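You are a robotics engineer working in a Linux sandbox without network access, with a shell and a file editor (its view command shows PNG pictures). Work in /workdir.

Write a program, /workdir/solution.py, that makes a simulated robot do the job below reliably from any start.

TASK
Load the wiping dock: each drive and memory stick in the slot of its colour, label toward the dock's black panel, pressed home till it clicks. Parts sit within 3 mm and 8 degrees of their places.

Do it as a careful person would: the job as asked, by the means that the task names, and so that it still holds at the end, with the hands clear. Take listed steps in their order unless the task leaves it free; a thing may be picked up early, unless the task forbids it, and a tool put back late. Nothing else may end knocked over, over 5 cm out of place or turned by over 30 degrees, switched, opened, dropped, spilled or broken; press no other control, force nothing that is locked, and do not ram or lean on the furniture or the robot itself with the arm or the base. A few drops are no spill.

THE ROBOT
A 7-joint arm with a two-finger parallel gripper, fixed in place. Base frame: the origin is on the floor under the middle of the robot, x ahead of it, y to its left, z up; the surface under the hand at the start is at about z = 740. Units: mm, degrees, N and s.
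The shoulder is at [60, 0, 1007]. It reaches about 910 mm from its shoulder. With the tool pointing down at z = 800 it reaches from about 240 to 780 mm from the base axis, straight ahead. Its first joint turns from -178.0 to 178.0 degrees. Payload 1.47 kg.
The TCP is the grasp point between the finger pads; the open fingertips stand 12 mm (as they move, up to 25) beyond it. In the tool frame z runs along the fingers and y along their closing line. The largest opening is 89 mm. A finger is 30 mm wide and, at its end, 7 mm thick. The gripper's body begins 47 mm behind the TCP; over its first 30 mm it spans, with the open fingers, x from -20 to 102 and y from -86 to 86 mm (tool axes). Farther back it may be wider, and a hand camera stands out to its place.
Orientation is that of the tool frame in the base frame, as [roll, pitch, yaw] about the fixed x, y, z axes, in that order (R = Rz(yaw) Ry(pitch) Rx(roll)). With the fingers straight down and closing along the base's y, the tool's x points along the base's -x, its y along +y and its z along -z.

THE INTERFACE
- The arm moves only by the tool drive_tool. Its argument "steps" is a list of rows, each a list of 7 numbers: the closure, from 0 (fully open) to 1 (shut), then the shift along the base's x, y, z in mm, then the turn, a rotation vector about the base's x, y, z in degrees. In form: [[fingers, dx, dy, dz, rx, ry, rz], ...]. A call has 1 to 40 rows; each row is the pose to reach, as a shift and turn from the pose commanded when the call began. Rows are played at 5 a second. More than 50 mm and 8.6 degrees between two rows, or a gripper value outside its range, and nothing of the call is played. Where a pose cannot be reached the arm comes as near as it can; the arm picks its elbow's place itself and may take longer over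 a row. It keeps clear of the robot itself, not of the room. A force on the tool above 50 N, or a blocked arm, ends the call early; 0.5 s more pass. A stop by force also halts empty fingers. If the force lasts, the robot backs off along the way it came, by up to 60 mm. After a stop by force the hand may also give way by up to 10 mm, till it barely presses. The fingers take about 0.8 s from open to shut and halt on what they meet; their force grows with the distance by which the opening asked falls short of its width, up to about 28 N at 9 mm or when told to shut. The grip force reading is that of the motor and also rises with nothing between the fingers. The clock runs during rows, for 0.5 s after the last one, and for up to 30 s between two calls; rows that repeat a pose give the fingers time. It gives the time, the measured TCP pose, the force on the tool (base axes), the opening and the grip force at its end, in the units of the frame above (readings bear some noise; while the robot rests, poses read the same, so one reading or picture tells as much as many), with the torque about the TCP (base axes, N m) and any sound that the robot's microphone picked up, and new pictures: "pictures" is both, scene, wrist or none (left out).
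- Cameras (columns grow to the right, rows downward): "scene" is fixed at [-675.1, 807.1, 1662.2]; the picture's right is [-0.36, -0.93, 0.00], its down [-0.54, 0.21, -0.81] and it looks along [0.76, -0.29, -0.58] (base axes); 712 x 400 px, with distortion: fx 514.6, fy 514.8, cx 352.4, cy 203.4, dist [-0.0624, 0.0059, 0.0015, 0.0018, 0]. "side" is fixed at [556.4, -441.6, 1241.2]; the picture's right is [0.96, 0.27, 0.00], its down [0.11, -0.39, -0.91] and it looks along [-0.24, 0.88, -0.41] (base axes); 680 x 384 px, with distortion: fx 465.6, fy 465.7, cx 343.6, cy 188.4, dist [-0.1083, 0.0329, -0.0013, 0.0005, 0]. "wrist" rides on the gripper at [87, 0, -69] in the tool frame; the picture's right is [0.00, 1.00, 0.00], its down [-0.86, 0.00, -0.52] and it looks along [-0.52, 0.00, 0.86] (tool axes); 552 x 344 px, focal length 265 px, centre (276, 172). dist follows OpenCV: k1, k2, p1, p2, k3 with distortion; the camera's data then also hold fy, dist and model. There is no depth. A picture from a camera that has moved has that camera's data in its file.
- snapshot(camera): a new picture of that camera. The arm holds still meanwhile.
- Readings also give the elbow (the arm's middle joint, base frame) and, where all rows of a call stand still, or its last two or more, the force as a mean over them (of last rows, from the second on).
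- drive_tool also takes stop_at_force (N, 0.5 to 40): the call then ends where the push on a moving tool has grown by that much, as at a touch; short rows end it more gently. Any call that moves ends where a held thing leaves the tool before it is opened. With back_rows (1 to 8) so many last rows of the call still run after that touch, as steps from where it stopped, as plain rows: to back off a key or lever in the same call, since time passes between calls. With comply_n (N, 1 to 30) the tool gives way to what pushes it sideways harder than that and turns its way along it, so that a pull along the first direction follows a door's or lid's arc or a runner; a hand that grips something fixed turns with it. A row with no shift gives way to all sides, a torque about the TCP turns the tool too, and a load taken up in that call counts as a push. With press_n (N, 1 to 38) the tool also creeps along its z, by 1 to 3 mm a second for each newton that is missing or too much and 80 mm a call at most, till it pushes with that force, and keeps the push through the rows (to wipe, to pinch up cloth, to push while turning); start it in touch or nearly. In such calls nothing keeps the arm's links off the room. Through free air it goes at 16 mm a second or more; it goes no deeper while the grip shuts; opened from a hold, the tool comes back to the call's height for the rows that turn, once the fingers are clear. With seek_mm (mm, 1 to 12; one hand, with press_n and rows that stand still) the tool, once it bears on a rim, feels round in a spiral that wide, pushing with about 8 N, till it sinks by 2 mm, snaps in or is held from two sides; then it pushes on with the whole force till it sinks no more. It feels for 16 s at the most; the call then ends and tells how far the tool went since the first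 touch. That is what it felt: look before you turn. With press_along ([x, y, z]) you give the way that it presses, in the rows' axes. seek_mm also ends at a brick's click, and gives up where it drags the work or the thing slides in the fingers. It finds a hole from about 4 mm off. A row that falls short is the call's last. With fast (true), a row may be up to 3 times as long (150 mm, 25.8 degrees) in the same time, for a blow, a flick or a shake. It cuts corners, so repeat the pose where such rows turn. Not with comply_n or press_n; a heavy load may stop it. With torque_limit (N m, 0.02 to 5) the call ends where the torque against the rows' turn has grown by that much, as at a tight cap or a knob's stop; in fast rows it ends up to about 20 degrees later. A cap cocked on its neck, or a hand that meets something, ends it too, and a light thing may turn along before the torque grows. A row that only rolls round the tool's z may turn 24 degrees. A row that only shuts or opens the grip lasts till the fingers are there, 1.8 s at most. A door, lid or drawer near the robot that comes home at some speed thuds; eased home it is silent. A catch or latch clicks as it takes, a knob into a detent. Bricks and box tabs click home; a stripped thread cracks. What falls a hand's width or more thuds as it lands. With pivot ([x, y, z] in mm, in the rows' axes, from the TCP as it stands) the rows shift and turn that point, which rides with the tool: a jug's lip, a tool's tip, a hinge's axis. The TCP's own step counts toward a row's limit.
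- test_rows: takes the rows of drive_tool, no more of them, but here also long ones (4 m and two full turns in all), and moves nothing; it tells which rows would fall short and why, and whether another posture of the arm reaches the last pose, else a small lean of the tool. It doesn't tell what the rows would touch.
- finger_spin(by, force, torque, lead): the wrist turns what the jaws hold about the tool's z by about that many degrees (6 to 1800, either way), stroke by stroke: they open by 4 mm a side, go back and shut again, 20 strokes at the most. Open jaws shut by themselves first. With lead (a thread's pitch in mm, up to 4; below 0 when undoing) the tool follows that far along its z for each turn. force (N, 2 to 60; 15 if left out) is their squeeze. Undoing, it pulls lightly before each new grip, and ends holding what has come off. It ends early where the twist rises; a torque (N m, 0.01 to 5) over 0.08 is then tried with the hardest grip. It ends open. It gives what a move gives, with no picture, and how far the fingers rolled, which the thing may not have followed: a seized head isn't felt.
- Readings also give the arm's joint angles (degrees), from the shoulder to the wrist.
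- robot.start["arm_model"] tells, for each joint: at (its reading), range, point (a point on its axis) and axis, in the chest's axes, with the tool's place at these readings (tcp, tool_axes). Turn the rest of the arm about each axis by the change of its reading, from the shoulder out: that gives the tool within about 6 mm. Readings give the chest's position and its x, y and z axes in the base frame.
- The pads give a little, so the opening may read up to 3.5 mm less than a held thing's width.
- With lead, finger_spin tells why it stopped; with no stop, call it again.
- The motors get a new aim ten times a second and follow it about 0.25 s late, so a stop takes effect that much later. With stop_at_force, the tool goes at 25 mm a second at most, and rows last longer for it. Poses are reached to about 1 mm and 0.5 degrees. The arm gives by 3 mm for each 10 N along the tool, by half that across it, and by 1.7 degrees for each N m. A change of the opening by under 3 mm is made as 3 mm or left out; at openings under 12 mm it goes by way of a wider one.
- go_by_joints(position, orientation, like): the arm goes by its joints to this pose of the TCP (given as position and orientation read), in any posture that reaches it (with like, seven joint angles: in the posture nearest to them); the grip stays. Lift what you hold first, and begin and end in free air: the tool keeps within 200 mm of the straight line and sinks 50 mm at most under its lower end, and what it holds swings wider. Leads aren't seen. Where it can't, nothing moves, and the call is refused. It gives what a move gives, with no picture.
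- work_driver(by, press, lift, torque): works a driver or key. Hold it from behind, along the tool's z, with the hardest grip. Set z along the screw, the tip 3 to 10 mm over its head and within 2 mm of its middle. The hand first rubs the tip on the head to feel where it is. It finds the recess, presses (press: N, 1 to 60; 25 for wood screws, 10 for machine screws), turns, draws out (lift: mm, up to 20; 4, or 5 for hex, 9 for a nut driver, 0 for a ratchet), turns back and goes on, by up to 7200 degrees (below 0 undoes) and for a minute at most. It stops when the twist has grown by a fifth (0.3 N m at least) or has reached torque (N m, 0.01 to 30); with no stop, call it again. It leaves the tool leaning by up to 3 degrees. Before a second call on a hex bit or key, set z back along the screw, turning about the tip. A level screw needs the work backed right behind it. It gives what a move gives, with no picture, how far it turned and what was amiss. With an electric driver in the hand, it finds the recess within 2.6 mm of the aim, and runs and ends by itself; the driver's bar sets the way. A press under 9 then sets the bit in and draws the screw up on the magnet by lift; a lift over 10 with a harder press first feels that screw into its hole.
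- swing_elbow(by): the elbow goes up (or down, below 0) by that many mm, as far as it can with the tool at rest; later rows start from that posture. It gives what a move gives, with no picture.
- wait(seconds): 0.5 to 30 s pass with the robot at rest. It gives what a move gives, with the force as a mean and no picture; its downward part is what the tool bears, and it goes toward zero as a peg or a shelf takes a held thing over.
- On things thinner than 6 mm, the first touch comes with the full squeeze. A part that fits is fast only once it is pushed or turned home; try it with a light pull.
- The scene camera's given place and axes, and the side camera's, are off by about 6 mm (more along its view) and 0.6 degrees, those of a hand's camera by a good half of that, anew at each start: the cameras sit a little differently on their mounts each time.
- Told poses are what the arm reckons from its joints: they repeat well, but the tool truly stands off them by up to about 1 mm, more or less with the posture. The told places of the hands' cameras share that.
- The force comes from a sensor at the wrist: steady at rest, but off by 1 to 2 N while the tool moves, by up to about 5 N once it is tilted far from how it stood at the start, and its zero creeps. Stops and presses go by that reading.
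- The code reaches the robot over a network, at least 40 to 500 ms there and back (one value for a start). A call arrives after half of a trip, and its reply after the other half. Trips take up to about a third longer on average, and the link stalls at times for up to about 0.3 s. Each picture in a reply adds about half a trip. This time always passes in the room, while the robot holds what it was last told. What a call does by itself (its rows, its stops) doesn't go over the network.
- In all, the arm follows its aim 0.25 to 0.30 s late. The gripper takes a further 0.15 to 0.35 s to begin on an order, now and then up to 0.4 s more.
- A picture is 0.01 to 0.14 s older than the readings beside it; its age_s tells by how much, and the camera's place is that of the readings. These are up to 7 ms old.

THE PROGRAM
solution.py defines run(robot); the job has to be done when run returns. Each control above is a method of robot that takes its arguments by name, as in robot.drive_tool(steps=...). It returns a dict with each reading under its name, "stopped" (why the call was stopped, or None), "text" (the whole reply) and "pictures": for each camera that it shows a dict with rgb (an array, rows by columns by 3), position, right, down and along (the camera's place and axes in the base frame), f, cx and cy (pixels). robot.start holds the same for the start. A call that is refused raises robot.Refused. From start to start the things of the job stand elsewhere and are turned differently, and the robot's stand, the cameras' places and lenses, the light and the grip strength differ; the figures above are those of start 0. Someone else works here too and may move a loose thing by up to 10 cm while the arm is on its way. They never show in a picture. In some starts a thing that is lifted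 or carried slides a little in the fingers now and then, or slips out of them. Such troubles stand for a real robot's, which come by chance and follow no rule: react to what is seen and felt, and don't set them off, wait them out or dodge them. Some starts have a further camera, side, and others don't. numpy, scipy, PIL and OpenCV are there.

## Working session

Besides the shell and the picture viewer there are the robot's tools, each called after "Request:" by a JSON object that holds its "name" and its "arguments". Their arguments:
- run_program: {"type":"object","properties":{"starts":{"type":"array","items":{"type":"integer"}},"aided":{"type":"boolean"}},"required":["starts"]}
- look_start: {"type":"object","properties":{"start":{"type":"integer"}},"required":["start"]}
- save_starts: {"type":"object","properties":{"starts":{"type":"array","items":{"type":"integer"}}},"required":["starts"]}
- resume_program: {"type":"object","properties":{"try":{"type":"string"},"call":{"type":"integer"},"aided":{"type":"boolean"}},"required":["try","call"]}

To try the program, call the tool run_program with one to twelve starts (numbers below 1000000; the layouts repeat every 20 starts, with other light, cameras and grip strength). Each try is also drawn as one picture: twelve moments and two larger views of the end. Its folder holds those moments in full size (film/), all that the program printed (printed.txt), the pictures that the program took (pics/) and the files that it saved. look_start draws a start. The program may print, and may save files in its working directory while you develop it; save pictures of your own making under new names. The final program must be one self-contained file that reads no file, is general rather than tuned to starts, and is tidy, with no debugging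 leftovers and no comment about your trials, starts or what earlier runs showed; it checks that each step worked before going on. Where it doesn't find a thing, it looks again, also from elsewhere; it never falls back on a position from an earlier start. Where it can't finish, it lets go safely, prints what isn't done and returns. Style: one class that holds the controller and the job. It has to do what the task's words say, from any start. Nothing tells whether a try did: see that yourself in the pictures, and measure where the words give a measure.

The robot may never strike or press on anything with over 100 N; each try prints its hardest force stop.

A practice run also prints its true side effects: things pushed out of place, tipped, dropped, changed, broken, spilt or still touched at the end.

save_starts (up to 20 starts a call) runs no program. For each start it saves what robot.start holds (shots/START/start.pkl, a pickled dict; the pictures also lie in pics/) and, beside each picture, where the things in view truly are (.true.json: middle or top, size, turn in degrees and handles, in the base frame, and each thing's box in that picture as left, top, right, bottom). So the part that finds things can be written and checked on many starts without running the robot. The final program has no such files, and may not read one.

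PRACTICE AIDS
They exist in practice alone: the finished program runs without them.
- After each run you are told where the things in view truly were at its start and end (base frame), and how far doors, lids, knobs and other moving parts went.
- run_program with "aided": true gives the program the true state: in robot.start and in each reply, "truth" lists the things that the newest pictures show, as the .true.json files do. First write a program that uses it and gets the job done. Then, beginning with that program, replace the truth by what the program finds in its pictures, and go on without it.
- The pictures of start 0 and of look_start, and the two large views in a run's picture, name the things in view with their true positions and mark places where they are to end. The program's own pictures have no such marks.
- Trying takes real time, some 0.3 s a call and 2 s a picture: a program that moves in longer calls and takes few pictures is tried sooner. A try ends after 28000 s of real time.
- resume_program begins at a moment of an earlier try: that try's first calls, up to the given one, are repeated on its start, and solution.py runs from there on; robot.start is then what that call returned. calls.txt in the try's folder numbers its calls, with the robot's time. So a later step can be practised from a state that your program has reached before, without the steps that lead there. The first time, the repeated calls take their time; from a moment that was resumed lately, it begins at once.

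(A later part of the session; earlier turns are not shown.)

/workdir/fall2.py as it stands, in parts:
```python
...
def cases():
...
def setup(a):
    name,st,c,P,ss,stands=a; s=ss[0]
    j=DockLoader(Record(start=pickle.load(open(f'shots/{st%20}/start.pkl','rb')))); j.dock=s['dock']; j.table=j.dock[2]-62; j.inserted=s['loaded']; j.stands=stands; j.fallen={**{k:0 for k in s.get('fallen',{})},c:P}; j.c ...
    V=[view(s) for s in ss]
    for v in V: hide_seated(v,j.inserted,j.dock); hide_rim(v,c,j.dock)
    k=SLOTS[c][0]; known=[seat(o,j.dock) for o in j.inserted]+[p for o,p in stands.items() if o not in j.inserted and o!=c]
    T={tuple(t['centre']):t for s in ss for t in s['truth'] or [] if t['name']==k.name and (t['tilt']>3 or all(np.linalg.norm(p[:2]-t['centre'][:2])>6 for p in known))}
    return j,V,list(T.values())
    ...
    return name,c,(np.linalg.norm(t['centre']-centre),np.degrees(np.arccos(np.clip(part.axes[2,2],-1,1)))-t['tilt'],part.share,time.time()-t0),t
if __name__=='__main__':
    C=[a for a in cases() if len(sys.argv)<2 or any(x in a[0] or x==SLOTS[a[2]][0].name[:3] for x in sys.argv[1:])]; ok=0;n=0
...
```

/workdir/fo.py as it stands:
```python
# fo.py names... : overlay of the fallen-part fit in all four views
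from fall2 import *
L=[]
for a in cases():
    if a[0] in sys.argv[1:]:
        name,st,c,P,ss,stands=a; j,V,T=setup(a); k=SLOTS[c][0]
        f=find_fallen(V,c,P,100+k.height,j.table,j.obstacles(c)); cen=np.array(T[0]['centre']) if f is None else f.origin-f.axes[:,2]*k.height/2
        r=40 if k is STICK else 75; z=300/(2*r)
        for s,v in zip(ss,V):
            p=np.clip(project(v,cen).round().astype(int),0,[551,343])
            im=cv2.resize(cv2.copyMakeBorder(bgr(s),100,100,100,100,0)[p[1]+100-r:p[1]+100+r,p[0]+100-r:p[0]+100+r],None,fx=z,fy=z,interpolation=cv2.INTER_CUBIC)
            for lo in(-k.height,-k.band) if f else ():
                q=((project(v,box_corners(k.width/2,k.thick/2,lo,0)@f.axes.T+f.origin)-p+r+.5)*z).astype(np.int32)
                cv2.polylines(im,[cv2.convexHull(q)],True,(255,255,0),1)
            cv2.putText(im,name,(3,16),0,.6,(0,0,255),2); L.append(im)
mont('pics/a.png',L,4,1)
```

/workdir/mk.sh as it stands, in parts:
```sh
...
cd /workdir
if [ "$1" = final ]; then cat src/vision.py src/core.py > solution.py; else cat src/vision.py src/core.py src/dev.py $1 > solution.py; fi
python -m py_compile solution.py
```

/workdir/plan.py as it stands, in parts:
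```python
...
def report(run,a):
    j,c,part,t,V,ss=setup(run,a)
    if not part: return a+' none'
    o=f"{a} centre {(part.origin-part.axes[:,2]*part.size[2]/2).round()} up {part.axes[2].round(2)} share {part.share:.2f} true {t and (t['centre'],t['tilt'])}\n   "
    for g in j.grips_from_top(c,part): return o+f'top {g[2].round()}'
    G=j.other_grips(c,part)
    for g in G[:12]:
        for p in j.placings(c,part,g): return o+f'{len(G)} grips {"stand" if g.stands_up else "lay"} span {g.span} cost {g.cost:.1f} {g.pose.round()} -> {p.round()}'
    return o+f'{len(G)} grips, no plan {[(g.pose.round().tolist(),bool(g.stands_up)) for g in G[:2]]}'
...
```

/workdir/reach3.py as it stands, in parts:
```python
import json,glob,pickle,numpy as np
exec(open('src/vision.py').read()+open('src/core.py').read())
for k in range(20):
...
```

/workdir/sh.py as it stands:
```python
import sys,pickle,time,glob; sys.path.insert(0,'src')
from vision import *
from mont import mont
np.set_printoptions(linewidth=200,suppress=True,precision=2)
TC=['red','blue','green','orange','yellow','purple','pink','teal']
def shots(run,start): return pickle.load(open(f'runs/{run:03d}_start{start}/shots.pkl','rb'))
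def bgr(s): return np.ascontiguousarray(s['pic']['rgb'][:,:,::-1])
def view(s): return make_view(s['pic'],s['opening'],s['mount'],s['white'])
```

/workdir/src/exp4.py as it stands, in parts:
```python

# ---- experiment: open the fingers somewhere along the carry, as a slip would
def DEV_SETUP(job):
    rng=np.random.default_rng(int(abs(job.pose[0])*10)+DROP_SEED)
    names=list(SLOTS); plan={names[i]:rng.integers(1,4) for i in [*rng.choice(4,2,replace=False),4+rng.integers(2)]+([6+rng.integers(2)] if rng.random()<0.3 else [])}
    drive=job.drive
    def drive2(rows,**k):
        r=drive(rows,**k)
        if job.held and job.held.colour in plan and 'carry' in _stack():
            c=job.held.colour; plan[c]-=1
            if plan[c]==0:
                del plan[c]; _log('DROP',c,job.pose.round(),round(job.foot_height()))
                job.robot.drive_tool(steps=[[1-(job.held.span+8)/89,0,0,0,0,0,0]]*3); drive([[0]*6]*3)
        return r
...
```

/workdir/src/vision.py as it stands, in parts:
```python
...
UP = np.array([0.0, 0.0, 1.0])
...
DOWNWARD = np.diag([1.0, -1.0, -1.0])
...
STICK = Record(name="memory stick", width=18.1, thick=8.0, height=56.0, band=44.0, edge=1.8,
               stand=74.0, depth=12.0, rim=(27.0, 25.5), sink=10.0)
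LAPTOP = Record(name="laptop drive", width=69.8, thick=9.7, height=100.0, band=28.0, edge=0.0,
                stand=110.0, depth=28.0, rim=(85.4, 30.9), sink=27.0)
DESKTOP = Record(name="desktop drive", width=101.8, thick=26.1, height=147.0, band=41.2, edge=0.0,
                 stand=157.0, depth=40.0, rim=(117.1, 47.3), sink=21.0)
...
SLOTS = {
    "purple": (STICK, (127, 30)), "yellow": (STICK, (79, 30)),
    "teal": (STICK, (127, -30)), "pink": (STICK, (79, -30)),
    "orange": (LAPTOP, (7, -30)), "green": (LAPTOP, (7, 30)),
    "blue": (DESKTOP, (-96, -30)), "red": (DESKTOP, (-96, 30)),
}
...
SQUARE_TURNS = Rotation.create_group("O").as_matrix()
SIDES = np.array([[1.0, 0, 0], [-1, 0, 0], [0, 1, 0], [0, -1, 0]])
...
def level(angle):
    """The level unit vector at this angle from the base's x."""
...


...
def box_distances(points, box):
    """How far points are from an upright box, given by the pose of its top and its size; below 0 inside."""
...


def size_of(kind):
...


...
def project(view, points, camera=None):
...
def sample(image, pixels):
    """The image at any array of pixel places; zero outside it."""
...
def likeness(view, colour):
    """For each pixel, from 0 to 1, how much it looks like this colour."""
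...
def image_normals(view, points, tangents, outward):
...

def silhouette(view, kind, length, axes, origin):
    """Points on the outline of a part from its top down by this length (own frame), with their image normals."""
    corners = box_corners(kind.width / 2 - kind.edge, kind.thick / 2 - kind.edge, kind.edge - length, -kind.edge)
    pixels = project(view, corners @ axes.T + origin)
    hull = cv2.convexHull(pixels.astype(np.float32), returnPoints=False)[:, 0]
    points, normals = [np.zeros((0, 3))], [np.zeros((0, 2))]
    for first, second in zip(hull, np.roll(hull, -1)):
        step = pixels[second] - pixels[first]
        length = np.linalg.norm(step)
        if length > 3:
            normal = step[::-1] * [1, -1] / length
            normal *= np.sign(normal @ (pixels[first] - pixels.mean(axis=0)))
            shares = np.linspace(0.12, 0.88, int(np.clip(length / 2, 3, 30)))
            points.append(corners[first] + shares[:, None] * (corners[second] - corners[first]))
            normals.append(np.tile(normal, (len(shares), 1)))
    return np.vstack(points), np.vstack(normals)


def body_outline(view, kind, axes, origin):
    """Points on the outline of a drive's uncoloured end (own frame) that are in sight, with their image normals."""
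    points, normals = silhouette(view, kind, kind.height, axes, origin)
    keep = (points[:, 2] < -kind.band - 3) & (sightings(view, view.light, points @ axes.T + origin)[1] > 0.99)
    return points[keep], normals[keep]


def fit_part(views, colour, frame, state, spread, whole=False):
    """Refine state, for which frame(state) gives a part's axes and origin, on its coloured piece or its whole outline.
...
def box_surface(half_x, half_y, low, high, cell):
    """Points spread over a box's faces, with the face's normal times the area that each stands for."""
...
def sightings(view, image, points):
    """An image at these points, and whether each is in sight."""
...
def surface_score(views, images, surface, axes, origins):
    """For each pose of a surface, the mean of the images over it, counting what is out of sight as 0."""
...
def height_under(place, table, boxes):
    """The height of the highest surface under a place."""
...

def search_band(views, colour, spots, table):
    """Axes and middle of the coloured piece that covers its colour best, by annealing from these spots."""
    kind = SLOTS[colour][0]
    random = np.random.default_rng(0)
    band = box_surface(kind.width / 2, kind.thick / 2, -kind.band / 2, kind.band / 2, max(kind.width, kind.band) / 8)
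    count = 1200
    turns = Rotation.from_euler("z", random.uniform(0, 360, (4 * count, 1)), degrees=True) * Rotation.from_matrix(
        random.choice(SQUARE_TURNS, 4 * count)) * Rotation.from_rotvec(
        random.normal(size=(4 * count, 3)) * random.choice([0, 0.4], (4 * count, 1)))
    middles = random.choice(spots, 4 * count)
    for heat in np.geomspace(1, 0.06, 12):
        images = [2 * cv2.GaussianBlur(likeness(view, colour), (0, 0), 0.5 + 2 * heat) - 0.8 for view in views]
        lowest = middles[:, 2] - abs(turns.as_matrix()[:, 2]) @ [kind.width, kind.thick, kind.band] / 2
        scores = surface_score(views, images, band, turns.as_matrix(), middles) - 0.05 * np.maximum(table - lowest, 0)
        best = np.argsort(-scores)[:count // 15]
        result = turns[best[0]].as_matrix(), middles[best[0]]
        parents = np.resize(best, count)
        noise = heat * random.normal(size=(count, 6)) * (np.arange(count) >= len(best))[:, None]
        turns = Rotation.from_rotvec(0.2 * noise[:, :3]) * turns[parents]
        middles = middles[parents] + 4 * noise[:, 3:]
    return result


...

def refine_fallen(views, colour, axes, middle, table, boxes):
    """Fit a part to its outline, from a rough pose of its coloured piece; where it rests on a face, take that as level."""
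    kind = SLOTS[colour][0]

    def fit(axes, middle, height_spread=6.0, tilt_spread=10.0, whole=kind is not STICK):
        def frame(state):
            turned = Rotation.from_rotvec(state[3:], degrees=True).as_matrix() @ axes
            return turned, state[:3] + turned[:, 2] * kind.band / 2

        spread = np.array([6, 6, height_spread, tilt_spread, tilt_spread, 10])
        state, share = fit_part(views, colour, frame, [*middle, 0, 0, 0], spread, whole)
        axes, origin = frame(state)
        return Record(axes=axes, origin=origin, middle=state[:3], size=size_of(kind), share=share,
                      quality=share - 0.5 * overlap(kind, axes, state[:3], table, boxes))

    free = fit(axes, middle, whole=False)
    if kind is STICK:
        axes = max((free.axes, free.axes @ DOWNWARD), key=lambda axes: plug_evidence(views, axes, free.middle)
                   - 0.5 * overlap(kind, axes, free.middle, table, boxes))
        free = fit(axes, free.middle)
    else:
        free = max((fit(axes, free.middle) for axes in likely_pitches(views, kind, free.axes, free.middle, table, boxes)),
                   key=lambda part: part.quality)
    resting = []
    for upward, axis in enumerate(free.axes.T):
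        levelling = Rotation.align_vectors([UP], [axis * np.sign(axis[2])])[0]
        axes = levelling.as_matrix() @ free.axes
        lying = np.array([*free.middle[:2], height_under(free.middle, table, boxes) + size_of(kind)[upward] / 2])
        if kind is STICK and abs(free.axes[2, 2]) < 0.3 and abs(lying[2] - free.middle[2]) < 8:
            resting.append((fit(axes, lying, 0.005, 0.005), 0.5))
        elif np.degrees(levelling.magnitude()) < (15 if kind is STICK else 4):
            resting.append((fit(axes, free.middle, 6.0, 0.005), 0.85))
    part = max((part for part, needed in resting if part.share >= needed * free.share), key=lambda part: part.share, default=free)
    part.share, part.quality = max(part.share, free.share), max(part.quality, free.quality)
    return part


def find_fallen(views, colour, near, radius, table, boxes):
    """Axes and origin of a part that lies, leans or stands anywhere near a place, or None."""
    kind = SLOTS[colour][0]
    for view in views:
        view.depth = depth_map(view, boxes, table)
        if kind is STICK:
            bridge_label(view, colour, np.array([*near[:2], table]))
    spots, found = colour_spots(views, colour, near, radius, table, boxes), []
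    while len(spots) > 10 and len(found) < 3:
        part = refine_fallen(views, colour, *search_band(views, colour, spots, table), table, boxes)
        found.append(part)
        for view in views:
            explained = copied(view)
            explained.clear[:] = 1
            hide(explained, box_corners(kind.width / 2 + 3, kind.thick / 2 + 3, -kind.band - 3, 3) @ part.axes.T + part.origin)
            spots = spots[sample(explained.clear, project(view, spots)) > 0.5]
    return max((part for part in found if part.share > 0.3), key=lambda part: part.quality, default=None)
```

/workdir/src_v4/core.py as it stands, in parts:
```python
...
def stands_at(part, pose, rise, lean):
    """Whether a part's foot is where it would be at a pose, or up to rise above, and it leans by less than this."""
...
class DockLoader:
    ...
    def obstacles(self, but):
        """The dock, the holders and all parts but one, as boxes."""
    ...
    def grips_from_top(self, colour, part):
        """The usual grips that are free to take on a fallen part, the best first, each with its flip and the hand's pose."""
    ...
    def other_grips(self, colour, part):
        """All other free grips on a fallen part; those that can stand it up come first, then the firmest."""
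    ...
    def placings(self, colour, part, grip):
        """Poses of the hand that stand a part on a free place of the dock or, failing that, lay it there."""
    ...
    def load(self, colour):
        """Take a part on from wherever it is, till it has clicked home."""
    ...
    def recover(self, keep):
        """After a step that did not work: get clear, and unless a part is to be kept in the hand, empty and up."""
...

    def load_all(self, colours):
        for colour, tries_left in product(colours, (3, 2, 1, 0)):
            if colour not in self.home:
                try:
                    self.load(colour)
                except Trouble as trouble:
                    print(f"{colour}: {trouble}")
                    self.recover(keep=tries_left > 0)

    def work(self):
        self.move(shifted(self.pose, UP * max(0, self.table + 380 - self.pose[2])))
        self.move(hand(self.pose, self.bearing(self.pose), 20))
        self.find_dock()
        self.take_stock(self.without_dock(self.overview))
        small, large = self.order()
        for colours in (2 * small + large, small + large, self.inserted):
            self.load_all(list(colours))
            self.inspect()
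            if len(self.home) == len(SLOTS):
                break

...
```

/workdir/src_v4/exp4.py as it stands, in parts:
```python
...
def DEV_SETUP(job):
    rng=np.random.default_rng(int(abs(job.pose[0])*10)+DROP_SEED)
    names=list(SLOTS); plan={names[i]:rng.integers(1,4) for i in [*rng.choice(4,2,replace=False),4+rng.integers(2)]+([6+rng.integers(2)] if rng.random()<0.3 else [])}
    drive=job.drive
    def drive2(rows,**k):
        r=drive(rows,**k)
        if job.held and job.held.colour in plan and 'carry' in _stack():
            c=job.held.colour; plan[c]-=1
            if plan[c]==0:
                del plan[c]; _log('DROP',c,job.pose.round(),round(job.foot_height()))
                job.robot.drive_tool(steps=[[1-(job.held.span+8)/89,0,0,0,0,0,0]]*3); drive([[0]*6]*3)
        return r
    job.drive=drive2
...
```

View /workdir/pics/a.png

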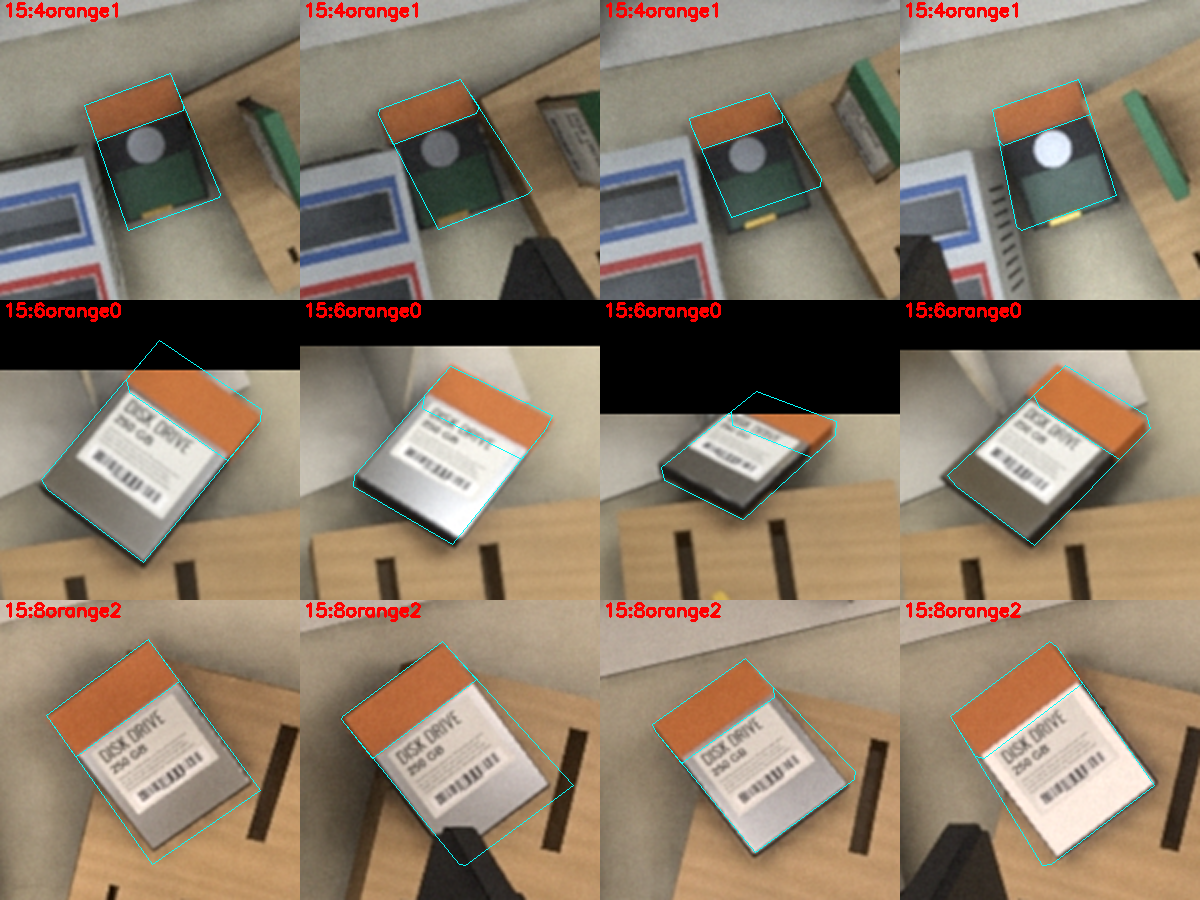

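```bash
cd /workdir && python - <<'E'
p='src/vision.py'; s=open(p).read()
old=s[s.index("def search_band"):s.index("def refine_fallen")]
new='''def edge_score(views, tensors, kind, axes, origins):
    """For each pose of a drive, how well the pictures' edges follow its outline and the border of its colour."""
    half, rows = np.array([kind.width, kind.thick, 0]) / 2, []
    for side, onward in zip(SIDES, np.cross(UP, SIDES)):
        corner = (side + onward) * half
        rows += [(corner - share * kind.height * UP, UP, side, onward) for share in np.linspace(0.05, 0.95, 10)]
        for share, (depth, other) in product(np.linspace(-0.8, 0.8, 6 if side[1] else 2),
                                             ((0, UP), (kind.band, -side), (kind.height, -UP))):
            rows.append(((side + share * onward) * half - depth * UP, onward, side, other))
    points, tangents, first, second = np.einsum("nij,mkj->knmi", axes, np.array(rows))
    points, total = points + origins[:, None], 0.0
    for view, tensor in zip(views, tensors):
        way, pixels = view.place - points, project(view, points)
        facing = (first * way).sum(axis=-1) > 0
        shown = np.where((first * second).sum(axis=-1) < -0.5, facing, facing ^ ((second * way).sum(axis=-1) > 0))
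        x, y = np.moveaxis(project(view, points + tangents) - pixels, -1, 0)
        xx, xy, yy = np.moveaxis(sample(tensor, pixels), -1, 0)
        across = (xx * y * y - 2 * xy * x * y + yy * x * x) / (x * x + y * y + 1e-9)
        strength = np.clip(2 * across - xx - yy, 0, None) / (xx + yy + 1)
        total += (strength * shown * sightings(view, view.light, points)[1]).sum(axis=1) / shown.sum(axis=1)
    return total / len(views)


def edge_tensor(view, blur):
    """For each pixel, the products of the picture's slopes along the columns and rows."""
    logs = cv2.GaussianBlur(np.log(view.rgb + 15), (0, 0), 0.7)
    x, y = np.gradient(logs / 0.07, axis=(1, 0))
    return cv2.GaussianBlur(np.dstack([(a * b).sum(axis=2) for a, b in ((x, x), (x, y), (y, y))]), (0, 0), blur)


def overlap(kind, axes, middles, table, boxes):
    """For each pose of its coloured piece, how much of a part would be inside these boxes or the table."""
    points = np.vstack([np.linspace((x, 0, kind.band / 2), (x, 0, kind.band / 2 - kind.height), 8)
                        for x in (-kind.width / 3, kind.width / 3)])
    points = np.einsum("...ij,mj->...mi", axes, points) + middles[..., None, :]
    inside = np.min([box_distances(points, box) for box in boxes], axis=0) < -3
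    return inside.mean(axis=-1) + 10 * (points[..., 2] < table - 4).mean(axis=-1)


def anneal(score, turns, middles, random):
    """The axes and place that score best, bred from these by ever smaller random changes."""
    count, kept = 1200, 80
    for heat in np.geomspace(1, 0.06, 12):
        best = np.argsort(-score(turns.as_matrix(), middles, heat))[:kept]
        result = turns[best[0]].as_matrix(), middles[best[0]]
        parents = np.resize(best, count)
        noise = heat * random.normal(size=(count, 6)) * (np.arange(count) >= kept)[:, None]
        turns = Rotation.from_rotvec(0.2 * noise[:, :3]) * turns[parents]
        middles = middles[parents] + 4 * noise[:, 3:]
    return result


def search_fallen(views, colour, spots, table, boxes):
    """Axes and middle of the coloured piece that explain the pictures best, starting from these spots."""
    kind, random, count = SLOTS[colour][0], np.random.default_rng(0), 4800
    band = box_surface(kind.width / 2, kind.thick / 2, -kind.band / 2, kind.band / 2, max(kind.width, kind.band) / 8)

    def by_colour(axes, middles, heat):
        images = [2 * cv2.GaussianBlur(likeness(view, colour), (0, 0), 0.5 + 2 * heat) - 0.8 for view in views]
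        lowest = middles[:, 2] - abs(axes[:, 2]) @ [kind.width, kind.thick, kind.band] / 2
        return surface_score(views, images, band, axes, middles) - 0.05 * np.maximum(table - lowest, 0)

    def by_outline(axes, middles, heat):
        tensors = [edge_tensor(view, 0.7 + 2.5 * heat) for view in views]
        return (by_colour(axes, middles, heat) - overlap(kind, axes, middles, table, boxes)
                + 2 * edge_score(views, tensors, kind, axes, middles + axes[..., 2] * kind.band / 2))

    wobble = Rotation.from_rotvec(random.normal(size=(count, 3)) * random.choice([0, 0.4], (count, 1)))
    turns = Rotation.from_rotvec(random.uniform(0, 2 * np.pi, (count, 1)) * UP) * Rotation.from_matrix(random.choice(SQUARE_TURNS, count))
    axes, middle = anneal(by_colour, turns * wobble, random.choice(spots, count), random)
    if kind is STICK:
        return axes, middle
    pitches = Rotation.from_rotvec(random.uniform(0, 2 * np.pi, (count, 1)) * SIDES[0])
    turns = Rotation.from_matrix(axes) * Rotation.from_rotvec(0.1 * random.normal(size=(count, 3))) * pitches
    return anneal(by_outline, turns, middle + 2 * random.normal(size=(count, 3)), random)


def plug_evidence(views, axes, middle, table, boxes):
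    """How well the pictures and the room bear out a stick's metal plug, for a coloured piece at this pose."""
    plug = box_surface(6.0, 2.3, STICK.band / 2 - STICK.height, -STICK.band / 2 - 2, 4)
    images = []
    for view in views:
        grey = np.clip((0.22 - np.linalg.norm(view.chroma, axis=2)) / 0.12, 0, 1)
        slope = np.linalg.norm(np.gradient(np.log(view.light + 0.1)), axis=0)
        busy = np.clip(cv2.GaussianBlur(slope, (0, 0), 1.5) / 0.05, 0, 1)
        images.append((grey * np.clip((view.light - 0.3) / 0.15, 0, 1) * (0.3 + 0.7 * busy)).astype(np.float32))
    points = plug[0] @ axes.T + middle
    inside = np.min([box_distances(points, box) for box in boxes], axis=0) < -3
    return (surface_score(views, images, plug, axes[None], middle[None])[0] + 0.12 * axes[2, 2]
            - 0.5 * inside.mean() - 5 * (points[:, 2] < table - 4).mean())


'''
s=s.replace(old,new)
old=s[s.index("def refine_fallen"):s.index("def find_fallen")]
new='''def refine_fallen(views, colour, axes, middle, table, boxes):
    """Fit a part to its outline; where it seems to rest on a face, take that as level."""
    kind = SLOTS[colour][0]

    def fit(axes, middle, height_spread, tilt_spread):
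        def frame(state):
            turned = Rotation.from_rotvec(state[3:], degrees=True).as_matrix() @ axes
            return turned, state[:3] + turned[:, 2] * kind.band / 2

        spread = np.array([6, 6, height_spread, tilt_spread, tilt_spread, 10])
        state, share = fit_part(views, colour, frame, [*middle, 0, 0, 0], spread, whole=kind is not STICK)
        return Record(axes=frame(state)[0], middle=state[:3], size=size_of(kind), share=share)

    free, resting = fit(axes, middle, 6.0, 10.0), []
    for upward, axis in enumerate(free.axes.T):
        levelling = Rotation.align_vectors([UP], [axis * np.sign(axis[2])])[0]
        axes = levelling.as_matrix() @ free.axes
        lying = np.array([*free.middle[:2], height_under(free.middle, table, boxes) + size_of(kind)[upward] / 2])
        if kind is STICK and abs(free.axes[2, 2]) < 0.3 and abs(lying[2] - free.middle[2]) < 8:
            resting.append((fit(axes, lying, 0.005, 0.005), 0.5))
        elif np.degrees(levelling.magnitude()) < (15 if kind is STICK else 6):
            resting.append((fit(axes, free.middle, 6.0, 0.005), 0.85))
    part = max((part for part, needed in resting if part.share >= needed * free.share), key=lambda part: part.share, default=free)
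    part.share = part.quality = max(part.share, free.share)
    if kind is STICK:
        options = [(plug_evidence(views, axes, part.middle, table, boxes), axes) for axes in (part.axes, part.axes @ DOWNWARD)]
        evidence, part.axes = max(options, key=lambda option: option[0])
        part.quality += 0.2 * evidence
    part.origin = part.middle + part.axes[:, 2] * kind.band / 2
    return part


'''
s=s.replace(old,new).replace("*search_band(views, colour, spots, table)","*search_fallen(views, colour, spots, table, boxes)")
open(p,'w').write(s)
E
time OMP_NUM_THREADS=1 python fall2.py lap des
```

```text
10:1blue err 24 tilt -23 share 0.36 true [22.0, 734.0, 821.0] 90 16s
10:4orange err 21 tilt 36 share 0.31 true [428.0, 349.0, 816.0] 61 9s
13:2orange0 err 3 tilt 7 share 0.66 true [526.0, 277.0, 775.0] 90 9s
15:4orange1 err 4 tilt -9 share 0.72 true [528.0, 290.0, 745.0] 90 9s
15:6orange0 err 9 tilt -1 share 0.63 true [636.0, 236.0, 764.0] 101 9s
15:6orange1 err 4 tilt 2 share 0.77 true [636.0, 236.0, 764.0] 101 9s
15:6orange5 err 4 tilt -1 share 0.67 true [639.0, 238.0, 764.0] 101 8s
15:8orange0 err 2 tilt 7 share 0.63 true [607.0, 303.0, 775.0] 90 9s
33 of 41
real	3m43.504s
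user	6m34.961s
sys	0m6.963s
```

```bash
cd /workdir && OMP_NUM_THREADS=1 python fo.py 15:4orange1 15:8orange0 10:4orange
```

```text
(no output)
```

View /workdir/pics/a.png

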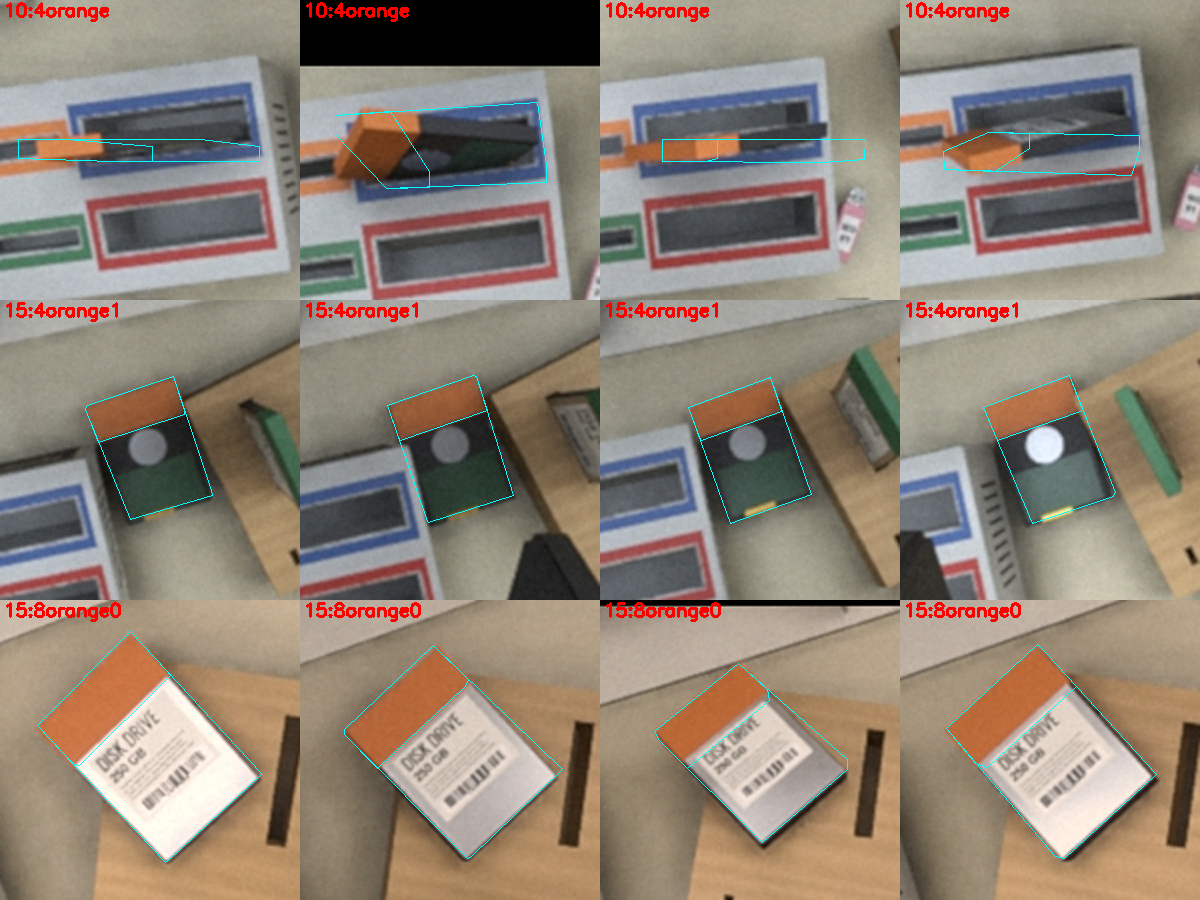

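```bash
cd /workdir && python - <<'E'
p='src/vision.py'; s=open(p).read()
old=s[s.index("def silhouette"):s.index("def body_outline")]
new='''def silhouette(view, kind, length, axes, origin):
    """Points on the outline of a part from its top down by this length (own frame), with their image normals."""
    half, middle = np.array([kind.width, kind.thick, length]) / 2 - kind.edge, -length / 2 * UP
    faces = np.vstack([SIDES, UP, -UP])
    shown = faces @ ((view.place - origin) @ axes - middle) > abs(faces) @ half
    shown[-1] &= kind is STICK or length == kind.height
    rows = [np.zeros((0, 9))]
    for face, other in product(faces[shown], faces[~shown]):
        centre, along = middle + (face + other) * half, np.cross(face, other)
        pixels = np.linalg.norm(np.diff(project(view, (centre + [[-1], [1]] * along * half) @ axes.T + origin), axis=0))
        if pixels > 3:
            shares = np.linspace(-0.76, 0.76, int(np.clip(pixels / 2, 3, 30)))
            rows.append(np.hstack([centre + np.outer(shares, along * half), np.tile([*along, *other], (len(shares), 1))]))
    points, tangents, outward = np.hsplit(np.vstack(rows), 3)
    return points, image_normals(view, points @ axes.T + origin, tangents @ axes.T, outward @ axes.T)[1]


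'''
s=s.replace(old,new)
old=s[s.index("def overlap"):s.index("def anneal")]
s=s.replace(old,'')
s=s.replace('''        return (by_colour(axes, middles, heat) - overlap(kind, axes, middles, table, boxes)
                + 2 * edge_score(views, tensors, kind, axes, middles + axes[..., 2] * kind.band / 2))
''','''        origins = middles + axes[..., 2] * kind.band / 2
        lowest = origins[:, 2] - kind.height * axes[:, 2, 2] - abs(axes[:, 2, :2]) @ [kind.width, kind.thick] / 2
        return (by_colour(axes, middles, heat) + 2 * edge_score(views, tensors, kind, axes, origins)
                - 0.05 * np.maximum(table - lowest, 0))
''')
s=s.replace("def search_fallen(views, colour, spots, table, boxes)","def search_fallen(views, colour, spots, table)").replace("*search_fallen(views, colour, spots, table, boxes)","*search_fallen(views, colour, spots, table)")
open(p,'w').write(s)
E
time OMP_NUM_THREADS=1 python fall2.py
```

```text
10:4pink err 115 tilt 90 share 1.00 true [448.0, 223.0, 744.0] 90 6s
15:4purple0 err 11 tilt 23 share 0.39 true [436.0, 225.0, 768.0] 0 3s
15:6pink0 NONE [[508.0, 186.0, 779.0], [738.0, -405.0, 4.0]]
15:6pink1 NONE [[508.0, 186.0, 779.0], [738.0, -405.0, 4.0]]
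15:6pink9 NONE [[738.0, -405.0, 4.0]]
15:6pink10 NONE [[738.0, -405.0, 4.0]]
15:6pink21 NONE [[738.0, -405.0, 4.0]]
15:6pink22 NONE [[738.0, -405.0, 4.0]]
15:6orange1 err 4 tilt -0 share 0.78 true [636.0, 236.0, 764.0] 101 8s
15:6orange5 err 4 tilt -1 share 0.71 true [639.0, 238.0, 764.0] 101 8s
72 of 76
real	4m20.773s
user	8m15.317s
sys	0m9.266s
```

```bash
cd /workdir && OMP_NUM_THREADS=1 python fo.py 10:4pink 15:4purple0
```

```text
(no output)
```

View /workdir/pics/a.png

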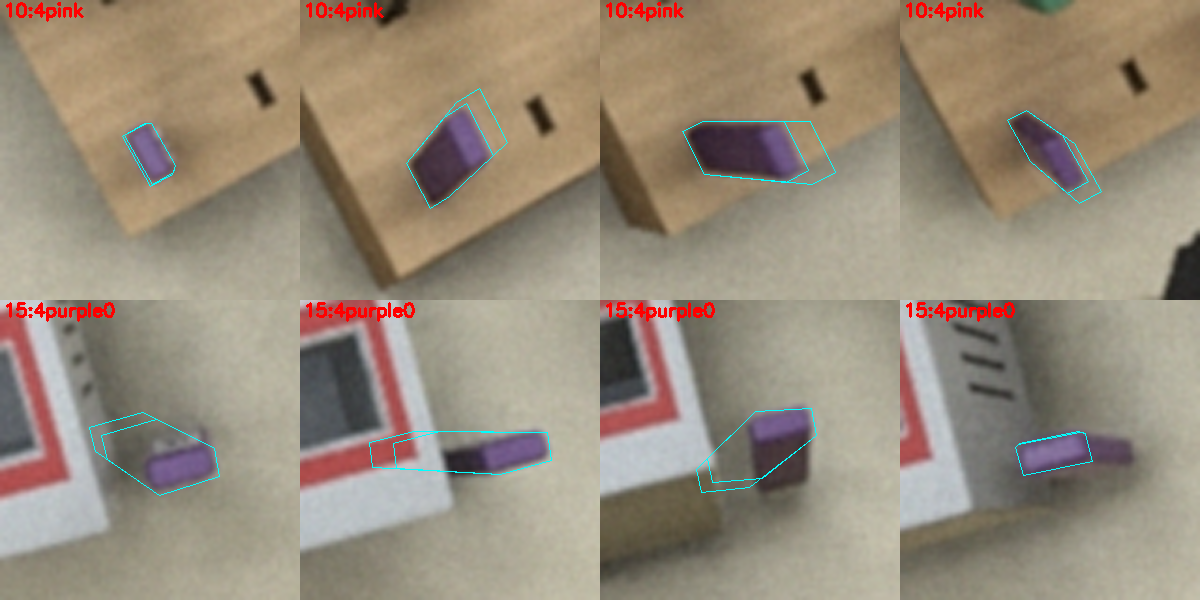

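```bash
cd /workdir && python - <<'E'
p='src/vision.py'; s=open(p).read()
s=s.replace('''    return max((part for part in found if part.share > 0.3), key=lambda part: part.quality, default=None)''','''    return max((part for part in found if part.share > 0.3 and min(box_distances(part.middle, box) for box in boxes) > 0),
               key=lambda part: part.quality, default=None)''')
open(p,'w').write(s)
E
cat > plan2.py <<'E'
# retrieval plans for all recorded falls (the fits are cached in parts.pkl)
from fall2 import *
def fit(a):
    name,st,c,P,ss,stands=a; j,V,T=setup(a)
    return name,find_fallen(V,c,P,100+SLOTS[c][0].height,j.table,j.obstacles(c))
def plan(a):
    name,st,c,P,ss,stands=a; j,V,T=setup(a); part=PARTS[name]; k=SLOTS[c][0]
    cen=part.origin-part.axes[:,2]*k.height/2; o=f'{name} {cen.round()} up {part.axes[2].round(1)} '.replace('. ',' ')
    if stands_at(part,j.stands[c],4,4): return 'holder',o
    for g in j.grips_from_top(c,part): return 'top',o
    G=j.other_grips(c,part)
    for g in G[:12]:
        for p in j.placings(c,part,g): return ('stand' if g.stands_up else 'lay'),o+f'{g.span}'
    return 'NONE',o+f'{len(G)} grips'
C=cases()
if not os.path.exists('parts.pkl'): pickle.dump(dict(Pool(2).map(fit,C)),open('parts.pkl','wb'))
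PARTS=pickle.load(open('parts.pkl','rb')); seen=set(); D=[]
for a in C:
    p=PARTS[a[0]]
    if p is not None and (key:=(a[1],a[2],*(p.middle/15).round())) not in seen: seen.add(key); D.append(a)
if __name__=='__main__':
    R=Pool(2).map(plan,D)
    for kind in (STICK,LAPTOP,DESKTOP):
        r=[x for x,a in zip(R,D) if SLOTS[a[2]][0] is kind]; print(kind.name,{w:sum(x[0]==w for x in r) for w in('holder','top','stand','lay','NONE')})
        for x in r:
            if x[0]=='NONE': print('   ',x[1])
E
time OMP_NUM_THREADS=1 python plan2.py
```

```text
memory stick {'holder': 0, 'top': 11, 'stand': 11, 'lay': 8, 'NONE': 1}
    15:6yellow0 [510 186 779.] up [-1  0  0.] 0 grips
laptop drive {'holder': 0, 'top': 7, 'stand': 7, 'lay': 2, 'NONE': 1}
    15:4orange0 [527 290 745.] up [ 0 -1 -0.] 0 grips
desktop drive {'holder': 1, 'top': 4, 'stand': 0, 'lay': 1, 'NONE': 4}
    10:4red [100 662 772.] up [ 0   1  -0.3] 0 grips
    10:14red [240 487 804.] up [-0   0.7  0.7] 0 grips
    10:14blue [171 600 787.] up [ 0  -1   0.1] 0 grips
    12:13red0 [ 37 752 832.] up [-0.2  0   1 ] 30 grips
real	5m39.187s
user	10m50.869s
sys	0m9.441s
```

```bash
cd /workdir && python - <<'E'
p='src/core.py'; s=open(p).read()
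old=s[s.index("    def load_all("):s.index("    def work(")]
new='''    def load_all(self, colours):
        """Load these parts; leave one for later after four tries, or once the same thing has gone wrong twice."""
        for colour in colours:
            troubles, again = [], True
            while again and colour not in self.home:
                try:
                    self.load(colour)
                except Trouble as trouble:
                    print(f"{colour}: {trouble}")
                    again = len(troubles) < 3 and (self.held is not None or str(trouble) not in troubles)
                    troubles.append(str(trouble))
                    self.recover(keep=again)

'''
open(p,'w').write(s.replace(old,new))
p='src/exp4.py'; s=open(p).read()
s=s.replace("[*rng.choice(4,2,replace=False),4+rng.integers(2)]+([6+rng.integers(2)] if rng.random()<0.3 else [])","[rng.integers(4),4,5]")
open(p,'w').write(s)
E
./mk.sh src/exp4.py
```

```text
(no output)
```

Request:
{"name": "run_program", "arguments": {"starts": [8,6,9,12], "aided": true}}

```text
start 8: the program ran to its end; ended at 3614 s after 1913 calls; force stops 0; side effects: none; picture: runs/016_start8/film.png
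truly, at the start (base frame, mm): wiping dock middle [397.0, 489.0, 771.0], turned -46.0 degrees; desktop drive middle [111.0, 654.0, 823.0], turned 72.0 degrees; desktop drive middle [177.0, 631.0, 823.0], turned -108.0 degrees; laptop drive middle [607.0, 287.0, 800.0], turned -162.0 degrees; laptop drive middle [625.0, 230.0, 800.0], turned 18.0 degrees; memory stick middle [544.0, 188.0, 786.0], turned -162.0 degrees; memory stick middle [516.0, 274.0, 786.0], turned 18.0 degrees; memory stick middle [557.0, 145.0, 786.0], turned 18.0 degrees; memory stick middle [530.0, 231.0, 786.0], turned -162.0 degrees; drive holder middle [144.0, 642.0, 755.0], turned -18.0 degrees
truly, at the end (base frame, mm): wiping dock middle [397.0, 489.0, 771.0], turned -46.0 degrees; desktop drive middle [354.0, 578.0, 836.0], turned -46.0 degrees; desktop drive middle [287.0, 516.0, 875.0], turned -46.0 degrees; laptop drive middle [425.0, 504.0, 824.0], turned -46.0 degrees; laptop drive middle [549.0, 349.0, 760.0], turned -64.0 degrees; memory stick middle [474.0, 452.0, 818.0], turned -46.0 degrees; memory stick middle [507.0, 417.0, 818.0], turned -47.0 degrees; memory stick middle [319.0, 523.0, 790.0], turned 145.0 degrees; memory stick middle [464.0, 375.0, 818.0], turned -46.0 degrees; stick holder middle [592.0, 230.0, 755.0], turned -72.0 degrees; mailer leaflet middle [721.0, 452.0, 873.0], turned 135.0 degrees
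truly, parts that move: mailer tuck flap turns from 90 (shut) to 0 (open) degrees: -0 at the start, -0 to -0 on the way, -0 at the end; mailer right lid wing turns from 90 (shut) to 0 (open) degrees: 0 at the start, 0 to 0 on the way, 0 at the end; mailer lid turns from 90 (shut) to 0 (open) degrees: -0 at the start, -0 to -0 on the way, -0 at the end
pink: it slipped out of the fingers
pink: the fingers do not get round it
pink: the fingers do not get round it
teal: the hand was stopped on its way
green: it slipped out of the fingers
orange: it slipped out of the fingers
orange: it lies where the fingers cannot take it
orange: it lies where the fingers cannot take it
pink: it does not stay upright
pink: it does not stay upright
orange: it lies where the fingers cannot take it
orange: it lies where the fingers cannot take it
blue: it has to be taken anew
blue: it has to be taken anew
pink: it lies where the fingers cannot take it
pink: the hand was stopped on its way
pink: it lies where the fingers cannot take it
orange: it lies where the fingers cannot take it
orange: it lies where the fingers cannot take it
blue: it has to be taken anew
blue: it has to be taken anew
Not done: pink memory stick, orange laptop drive, blue desktop drive
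t 3613.7 calls 1913

start 6: the program ran to its end; ended at 1568 s after 756 calls; force stops 0; side effects: none; picture: runs/016_start6/film.png
truly, at the start (base frame, mm): wiping dock middle [299.0, 408.0, 771.0], turned -48.0 degrees; desktop drive middle [88.0, 626.0, 823.0], turned 31.0 degrees; desktop drive middle [124.0, 566.0, 823.0], turned -149.0 degrees; laptop drive middle [531.0, 232.0, 800.0], turned -150.0 degrees; laptop drive middle [561.0, 180.0, 800.0], turned 30.0 degrees; memory stick middle [491.0, 122.0, 786.0], turned -150.0 degrees; memory stick middle [446.0, 200.0, 786.0], turned 30.0 degrees; memory stick middle [513.0, 83.0, 786.0], turned 30.0 degrees; memory stick middle [468.0, 161.0, 786.0], turned -150.0 degrees; drive holder middle [106.0, 596.0, 755.0], turned -59.0 degrees; dock leaflet middle [305.0, 729.0, 873.0], turned -45.0 degrees
truly, at the end (base frame, mm): wiping dock middle [299.0, 408.0, 771.0], turned -48.0 degrees; desktop drive middle [258.0, 498.0, 836.0], turned -48.0 degrees; desktop drive middle [213.0, 458.0, 836.0], turned -48.0 degrees; laptop drive middle [327.0, 422.0, 824.0], turned -48.0 degrees; laptop drive middle [282.0, 382.0, 824.0], turned -48.0 degrees; memory stick middle [375.0, 368.0, 818.0], turned -48.0 degrees; memory stick middle [406.0, 333.0, 818.0], turned -48.0 degrees; memory stick middle [330.0, 328.0, 818.0], turned -48.0 degrees; memory stick middle [362.0, 292.0, 818.0], turned -48.0 degrees; stick holder middle [532.0, 174.0, 755.0], turned -61.0 degrees; mailer leaflet middle [615.0, 417.0, 873.0], turned 135.0 degrees
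truly, parts that move: mailer tuck flap turns from 90 (shut) to 0 (open) degrees: -0 at the start, -0 to -0 on the way, -0 at the end
yellow: it slipped out of the fingers
yellow: the hand was stopped on its way
yellow: the hand was stopped on its way
green: it slipped out of the fingers
orange: it slipped out of the fingers
All eight parts clicked home.
t 1567.8 calls 756

start 9: the program ran to its end; ended at 2228 s after 983 calls; force stops 0; side effects: none; picture: runs/016_start9/film.png
truly, at the start (base frame, mm): wiping dock middle [316.0, 344.0, 771.0], turned -44.0 degrees; desktop drive middle [48.0, 549.0, 823.0], turned 32.0 degrees; desktop drive middle [85.0, 489.0, 823.0], turned -148.0 degrees; laptop drive middle [478.0, 136.0, 800.0], turned -125.0 degrees; laptop drive middle [527.0, 101.0, 800.0], turned 55.0 degrees; memory stick middle [487.0, 19.0, 786.0], turned -125.0 degrees; memory stick middle [413.0, 71.0, 786.0], turned 55.0 degrees; memory stick middle [523.0, -7.0, 786.0], turned 55.0 degrees; memory stick middle [450.0, 45.0, 786.0], turned -125.0 degrees; mailer leaflet middle [615.0, 346.0, 873.0], turned 135.0 degrees; dock leaflet middle [282.0, 663.0, 873.0], turned -45.0 degrees; drive holder middle [67.0, 519.0, 755.0], turned -58.0 degrees; stick holder middle [501.0, 83.0, 755.0], turned -35.0 degrees
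truly, at the end (base frame, mm): wiping dock middle [316.0, 344.0, 771.0], turned -44.0 degrees; desktop drive middle [268.0, 431.0, 836.0], turned -44.0 degrees; desktop drive middle [227.0, 388.0, 836.0], turned -44.0 degrees; laptop drive middle [422.0, 162.0, 766.0], turned -67.0 degrees; laptop drive middle [301.0, 317.0, 824.0], turned -44.0 degrees; memory stick middle [394.0, 310.0, 818.0], turned -44.0 degrees; memory stick middle [428.0, 277.0, 818.0], turned -44.0 degrees; memory stick middle [352.0, 267.0, 818.0], turned -45.0 degrees; memory stick middle [387.0, 233.0, 818.0], turned -45.0 degrees; stick holder middle [501.0, 84.0, 755.0], turned -36.0 degrees; mailer leaflet middle [615.0, 346.0, 873.0], turned 135.0 degrees
truly, parts that move: mailer tuck flap turns from 90 (shut) to 0 (open) degrees: -0 at the start, -0 to -0 on the way, -0 at the end
yellow: it slipped out of the fingers
green: it slipped out of the fingers
green: it lies where the fingers cannot take it
green: it lies where the fingers cannot take it
orange: the hand was stopped on its way
orange: the hand was stopped on its way
orange: it has to be taken anew
orange: the fingers do not get round it
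green: it lies where the fingers cannot take it
green: it lies where the fingers cannot take it
green: it lies where the fingers cannot take it
green: it lies where the fingers cannot take it
Not done: green laptop drive
t 2227.4 calls 983

start 12: the program ran to its end; ended at 1825 s after 820 calls; force stops 0; side effects: kb box leaflet was pushed out of place; picture: runs/016_start12/film.png
truly, at the start (base frame, mm): wiping dock middle [312.0, 394.0, 771.0], turned 135.0 degrees; desktop drive middle [106.0, 626.0, 823.0], turned 26.0 degrees; desktop drive middle [137.0, 563.0, 823.0], turned -154.0 degrees; laptop drive middle [497.0, 239.0, 800.0], turned -133.0 degrees; laptop drive middle [541.0, 199.0, 800.0], turned 47.0 degrees; memory stick middle [490.0, 122.0, 786.0], turned -133.0 degrees; memory stick middle [424.0, 184.0, 786.0], turned 47.0 degrees; memory stick middle [523.0, 92.0, 786.0], turned 47.0 degrees; memory stick middle [457.0, 153.0, 786.0], turned -133.0 degrees; drive holder middle [122.0, 595.0, 755.0], turned -64.0 degrees; dock leaflet middle [297.0, 727.0, 873.0], turned -50.0 degrees
truly, at the end (base frame, mm): wiping dock middle [312.0, 394.0, 771.0], turned 135.0 degrees; desktop drive middle [357.0, 305.0, 836.0], turned 135.0 degrees; desktop drive middle [400.0, 347.0, 836.0], turned 135.0 degrees; laptop drive middle [285.0, 378.0, 824.0], turned 135.0 degrees; laptop drive middle [741.0, 142.0, 748.0], turned 133.0 degrees; memory stick middle [234.0, 430.0, 818.0], turned 134.0 degrees; memory stick middle [201.0, 464.0, 818.0], turned 135.0 degrees; memory stick middle [277.0, 472.0, 818.0], turned 134.0 degrees; memory stick middle [243.0, 506.0, 818.0], turned 134.0 degrees; dock leaflet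 middle [297.0, 727.0, 873.0], turned -50.0 degrees; drive holder middle [122.0, 595.0, 755.0], turned -64.0 degrees; mailer tuck flap middle [568.0, 681.0, 741.0], turned to -0.0 degrees (shut 90.0, open 0.0)
truly, parts that move: mailer tuck flap turns from 90 (shut) to 0 (open) degrees: -0 at the start, -0 to -0 on the way, -0 at the end; mailer left back ear turns from 90 (shut) to 0 (open) degrees: 0 at the start, 0 to 0 on the way, 0 at the end; mailer left lid wing turns from 90 (shut) to 0 (open) degrees: 0 at the start, 0 to 0 on the way, 0 at the end; mailer lid turns from 90 (shut) to 0 (open) degrees: -0 at the start, -0 to -0 on the way, -0 at the end; mailer back wall turns from 90 (shut) to 0 (open) degrees: -0 at the start, -0 to -0 on the way, -0 at the end
yellow: it slipped out of the fingers
orange: it slipped out of the fingers
orange: the hand was stopped on its way
orange: the hand was stopped on its way
green: it slipped out of the fingers
orange: the hand was stopped on its way
orange: the hand was stopped on its way
red: it did not come out of its holder
orange: the hand was stopped on its way
orange: it was not found where it fell
orange: it was not found where it fell
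Not done: orange laptop drive
t 1825.1 calls 820
```

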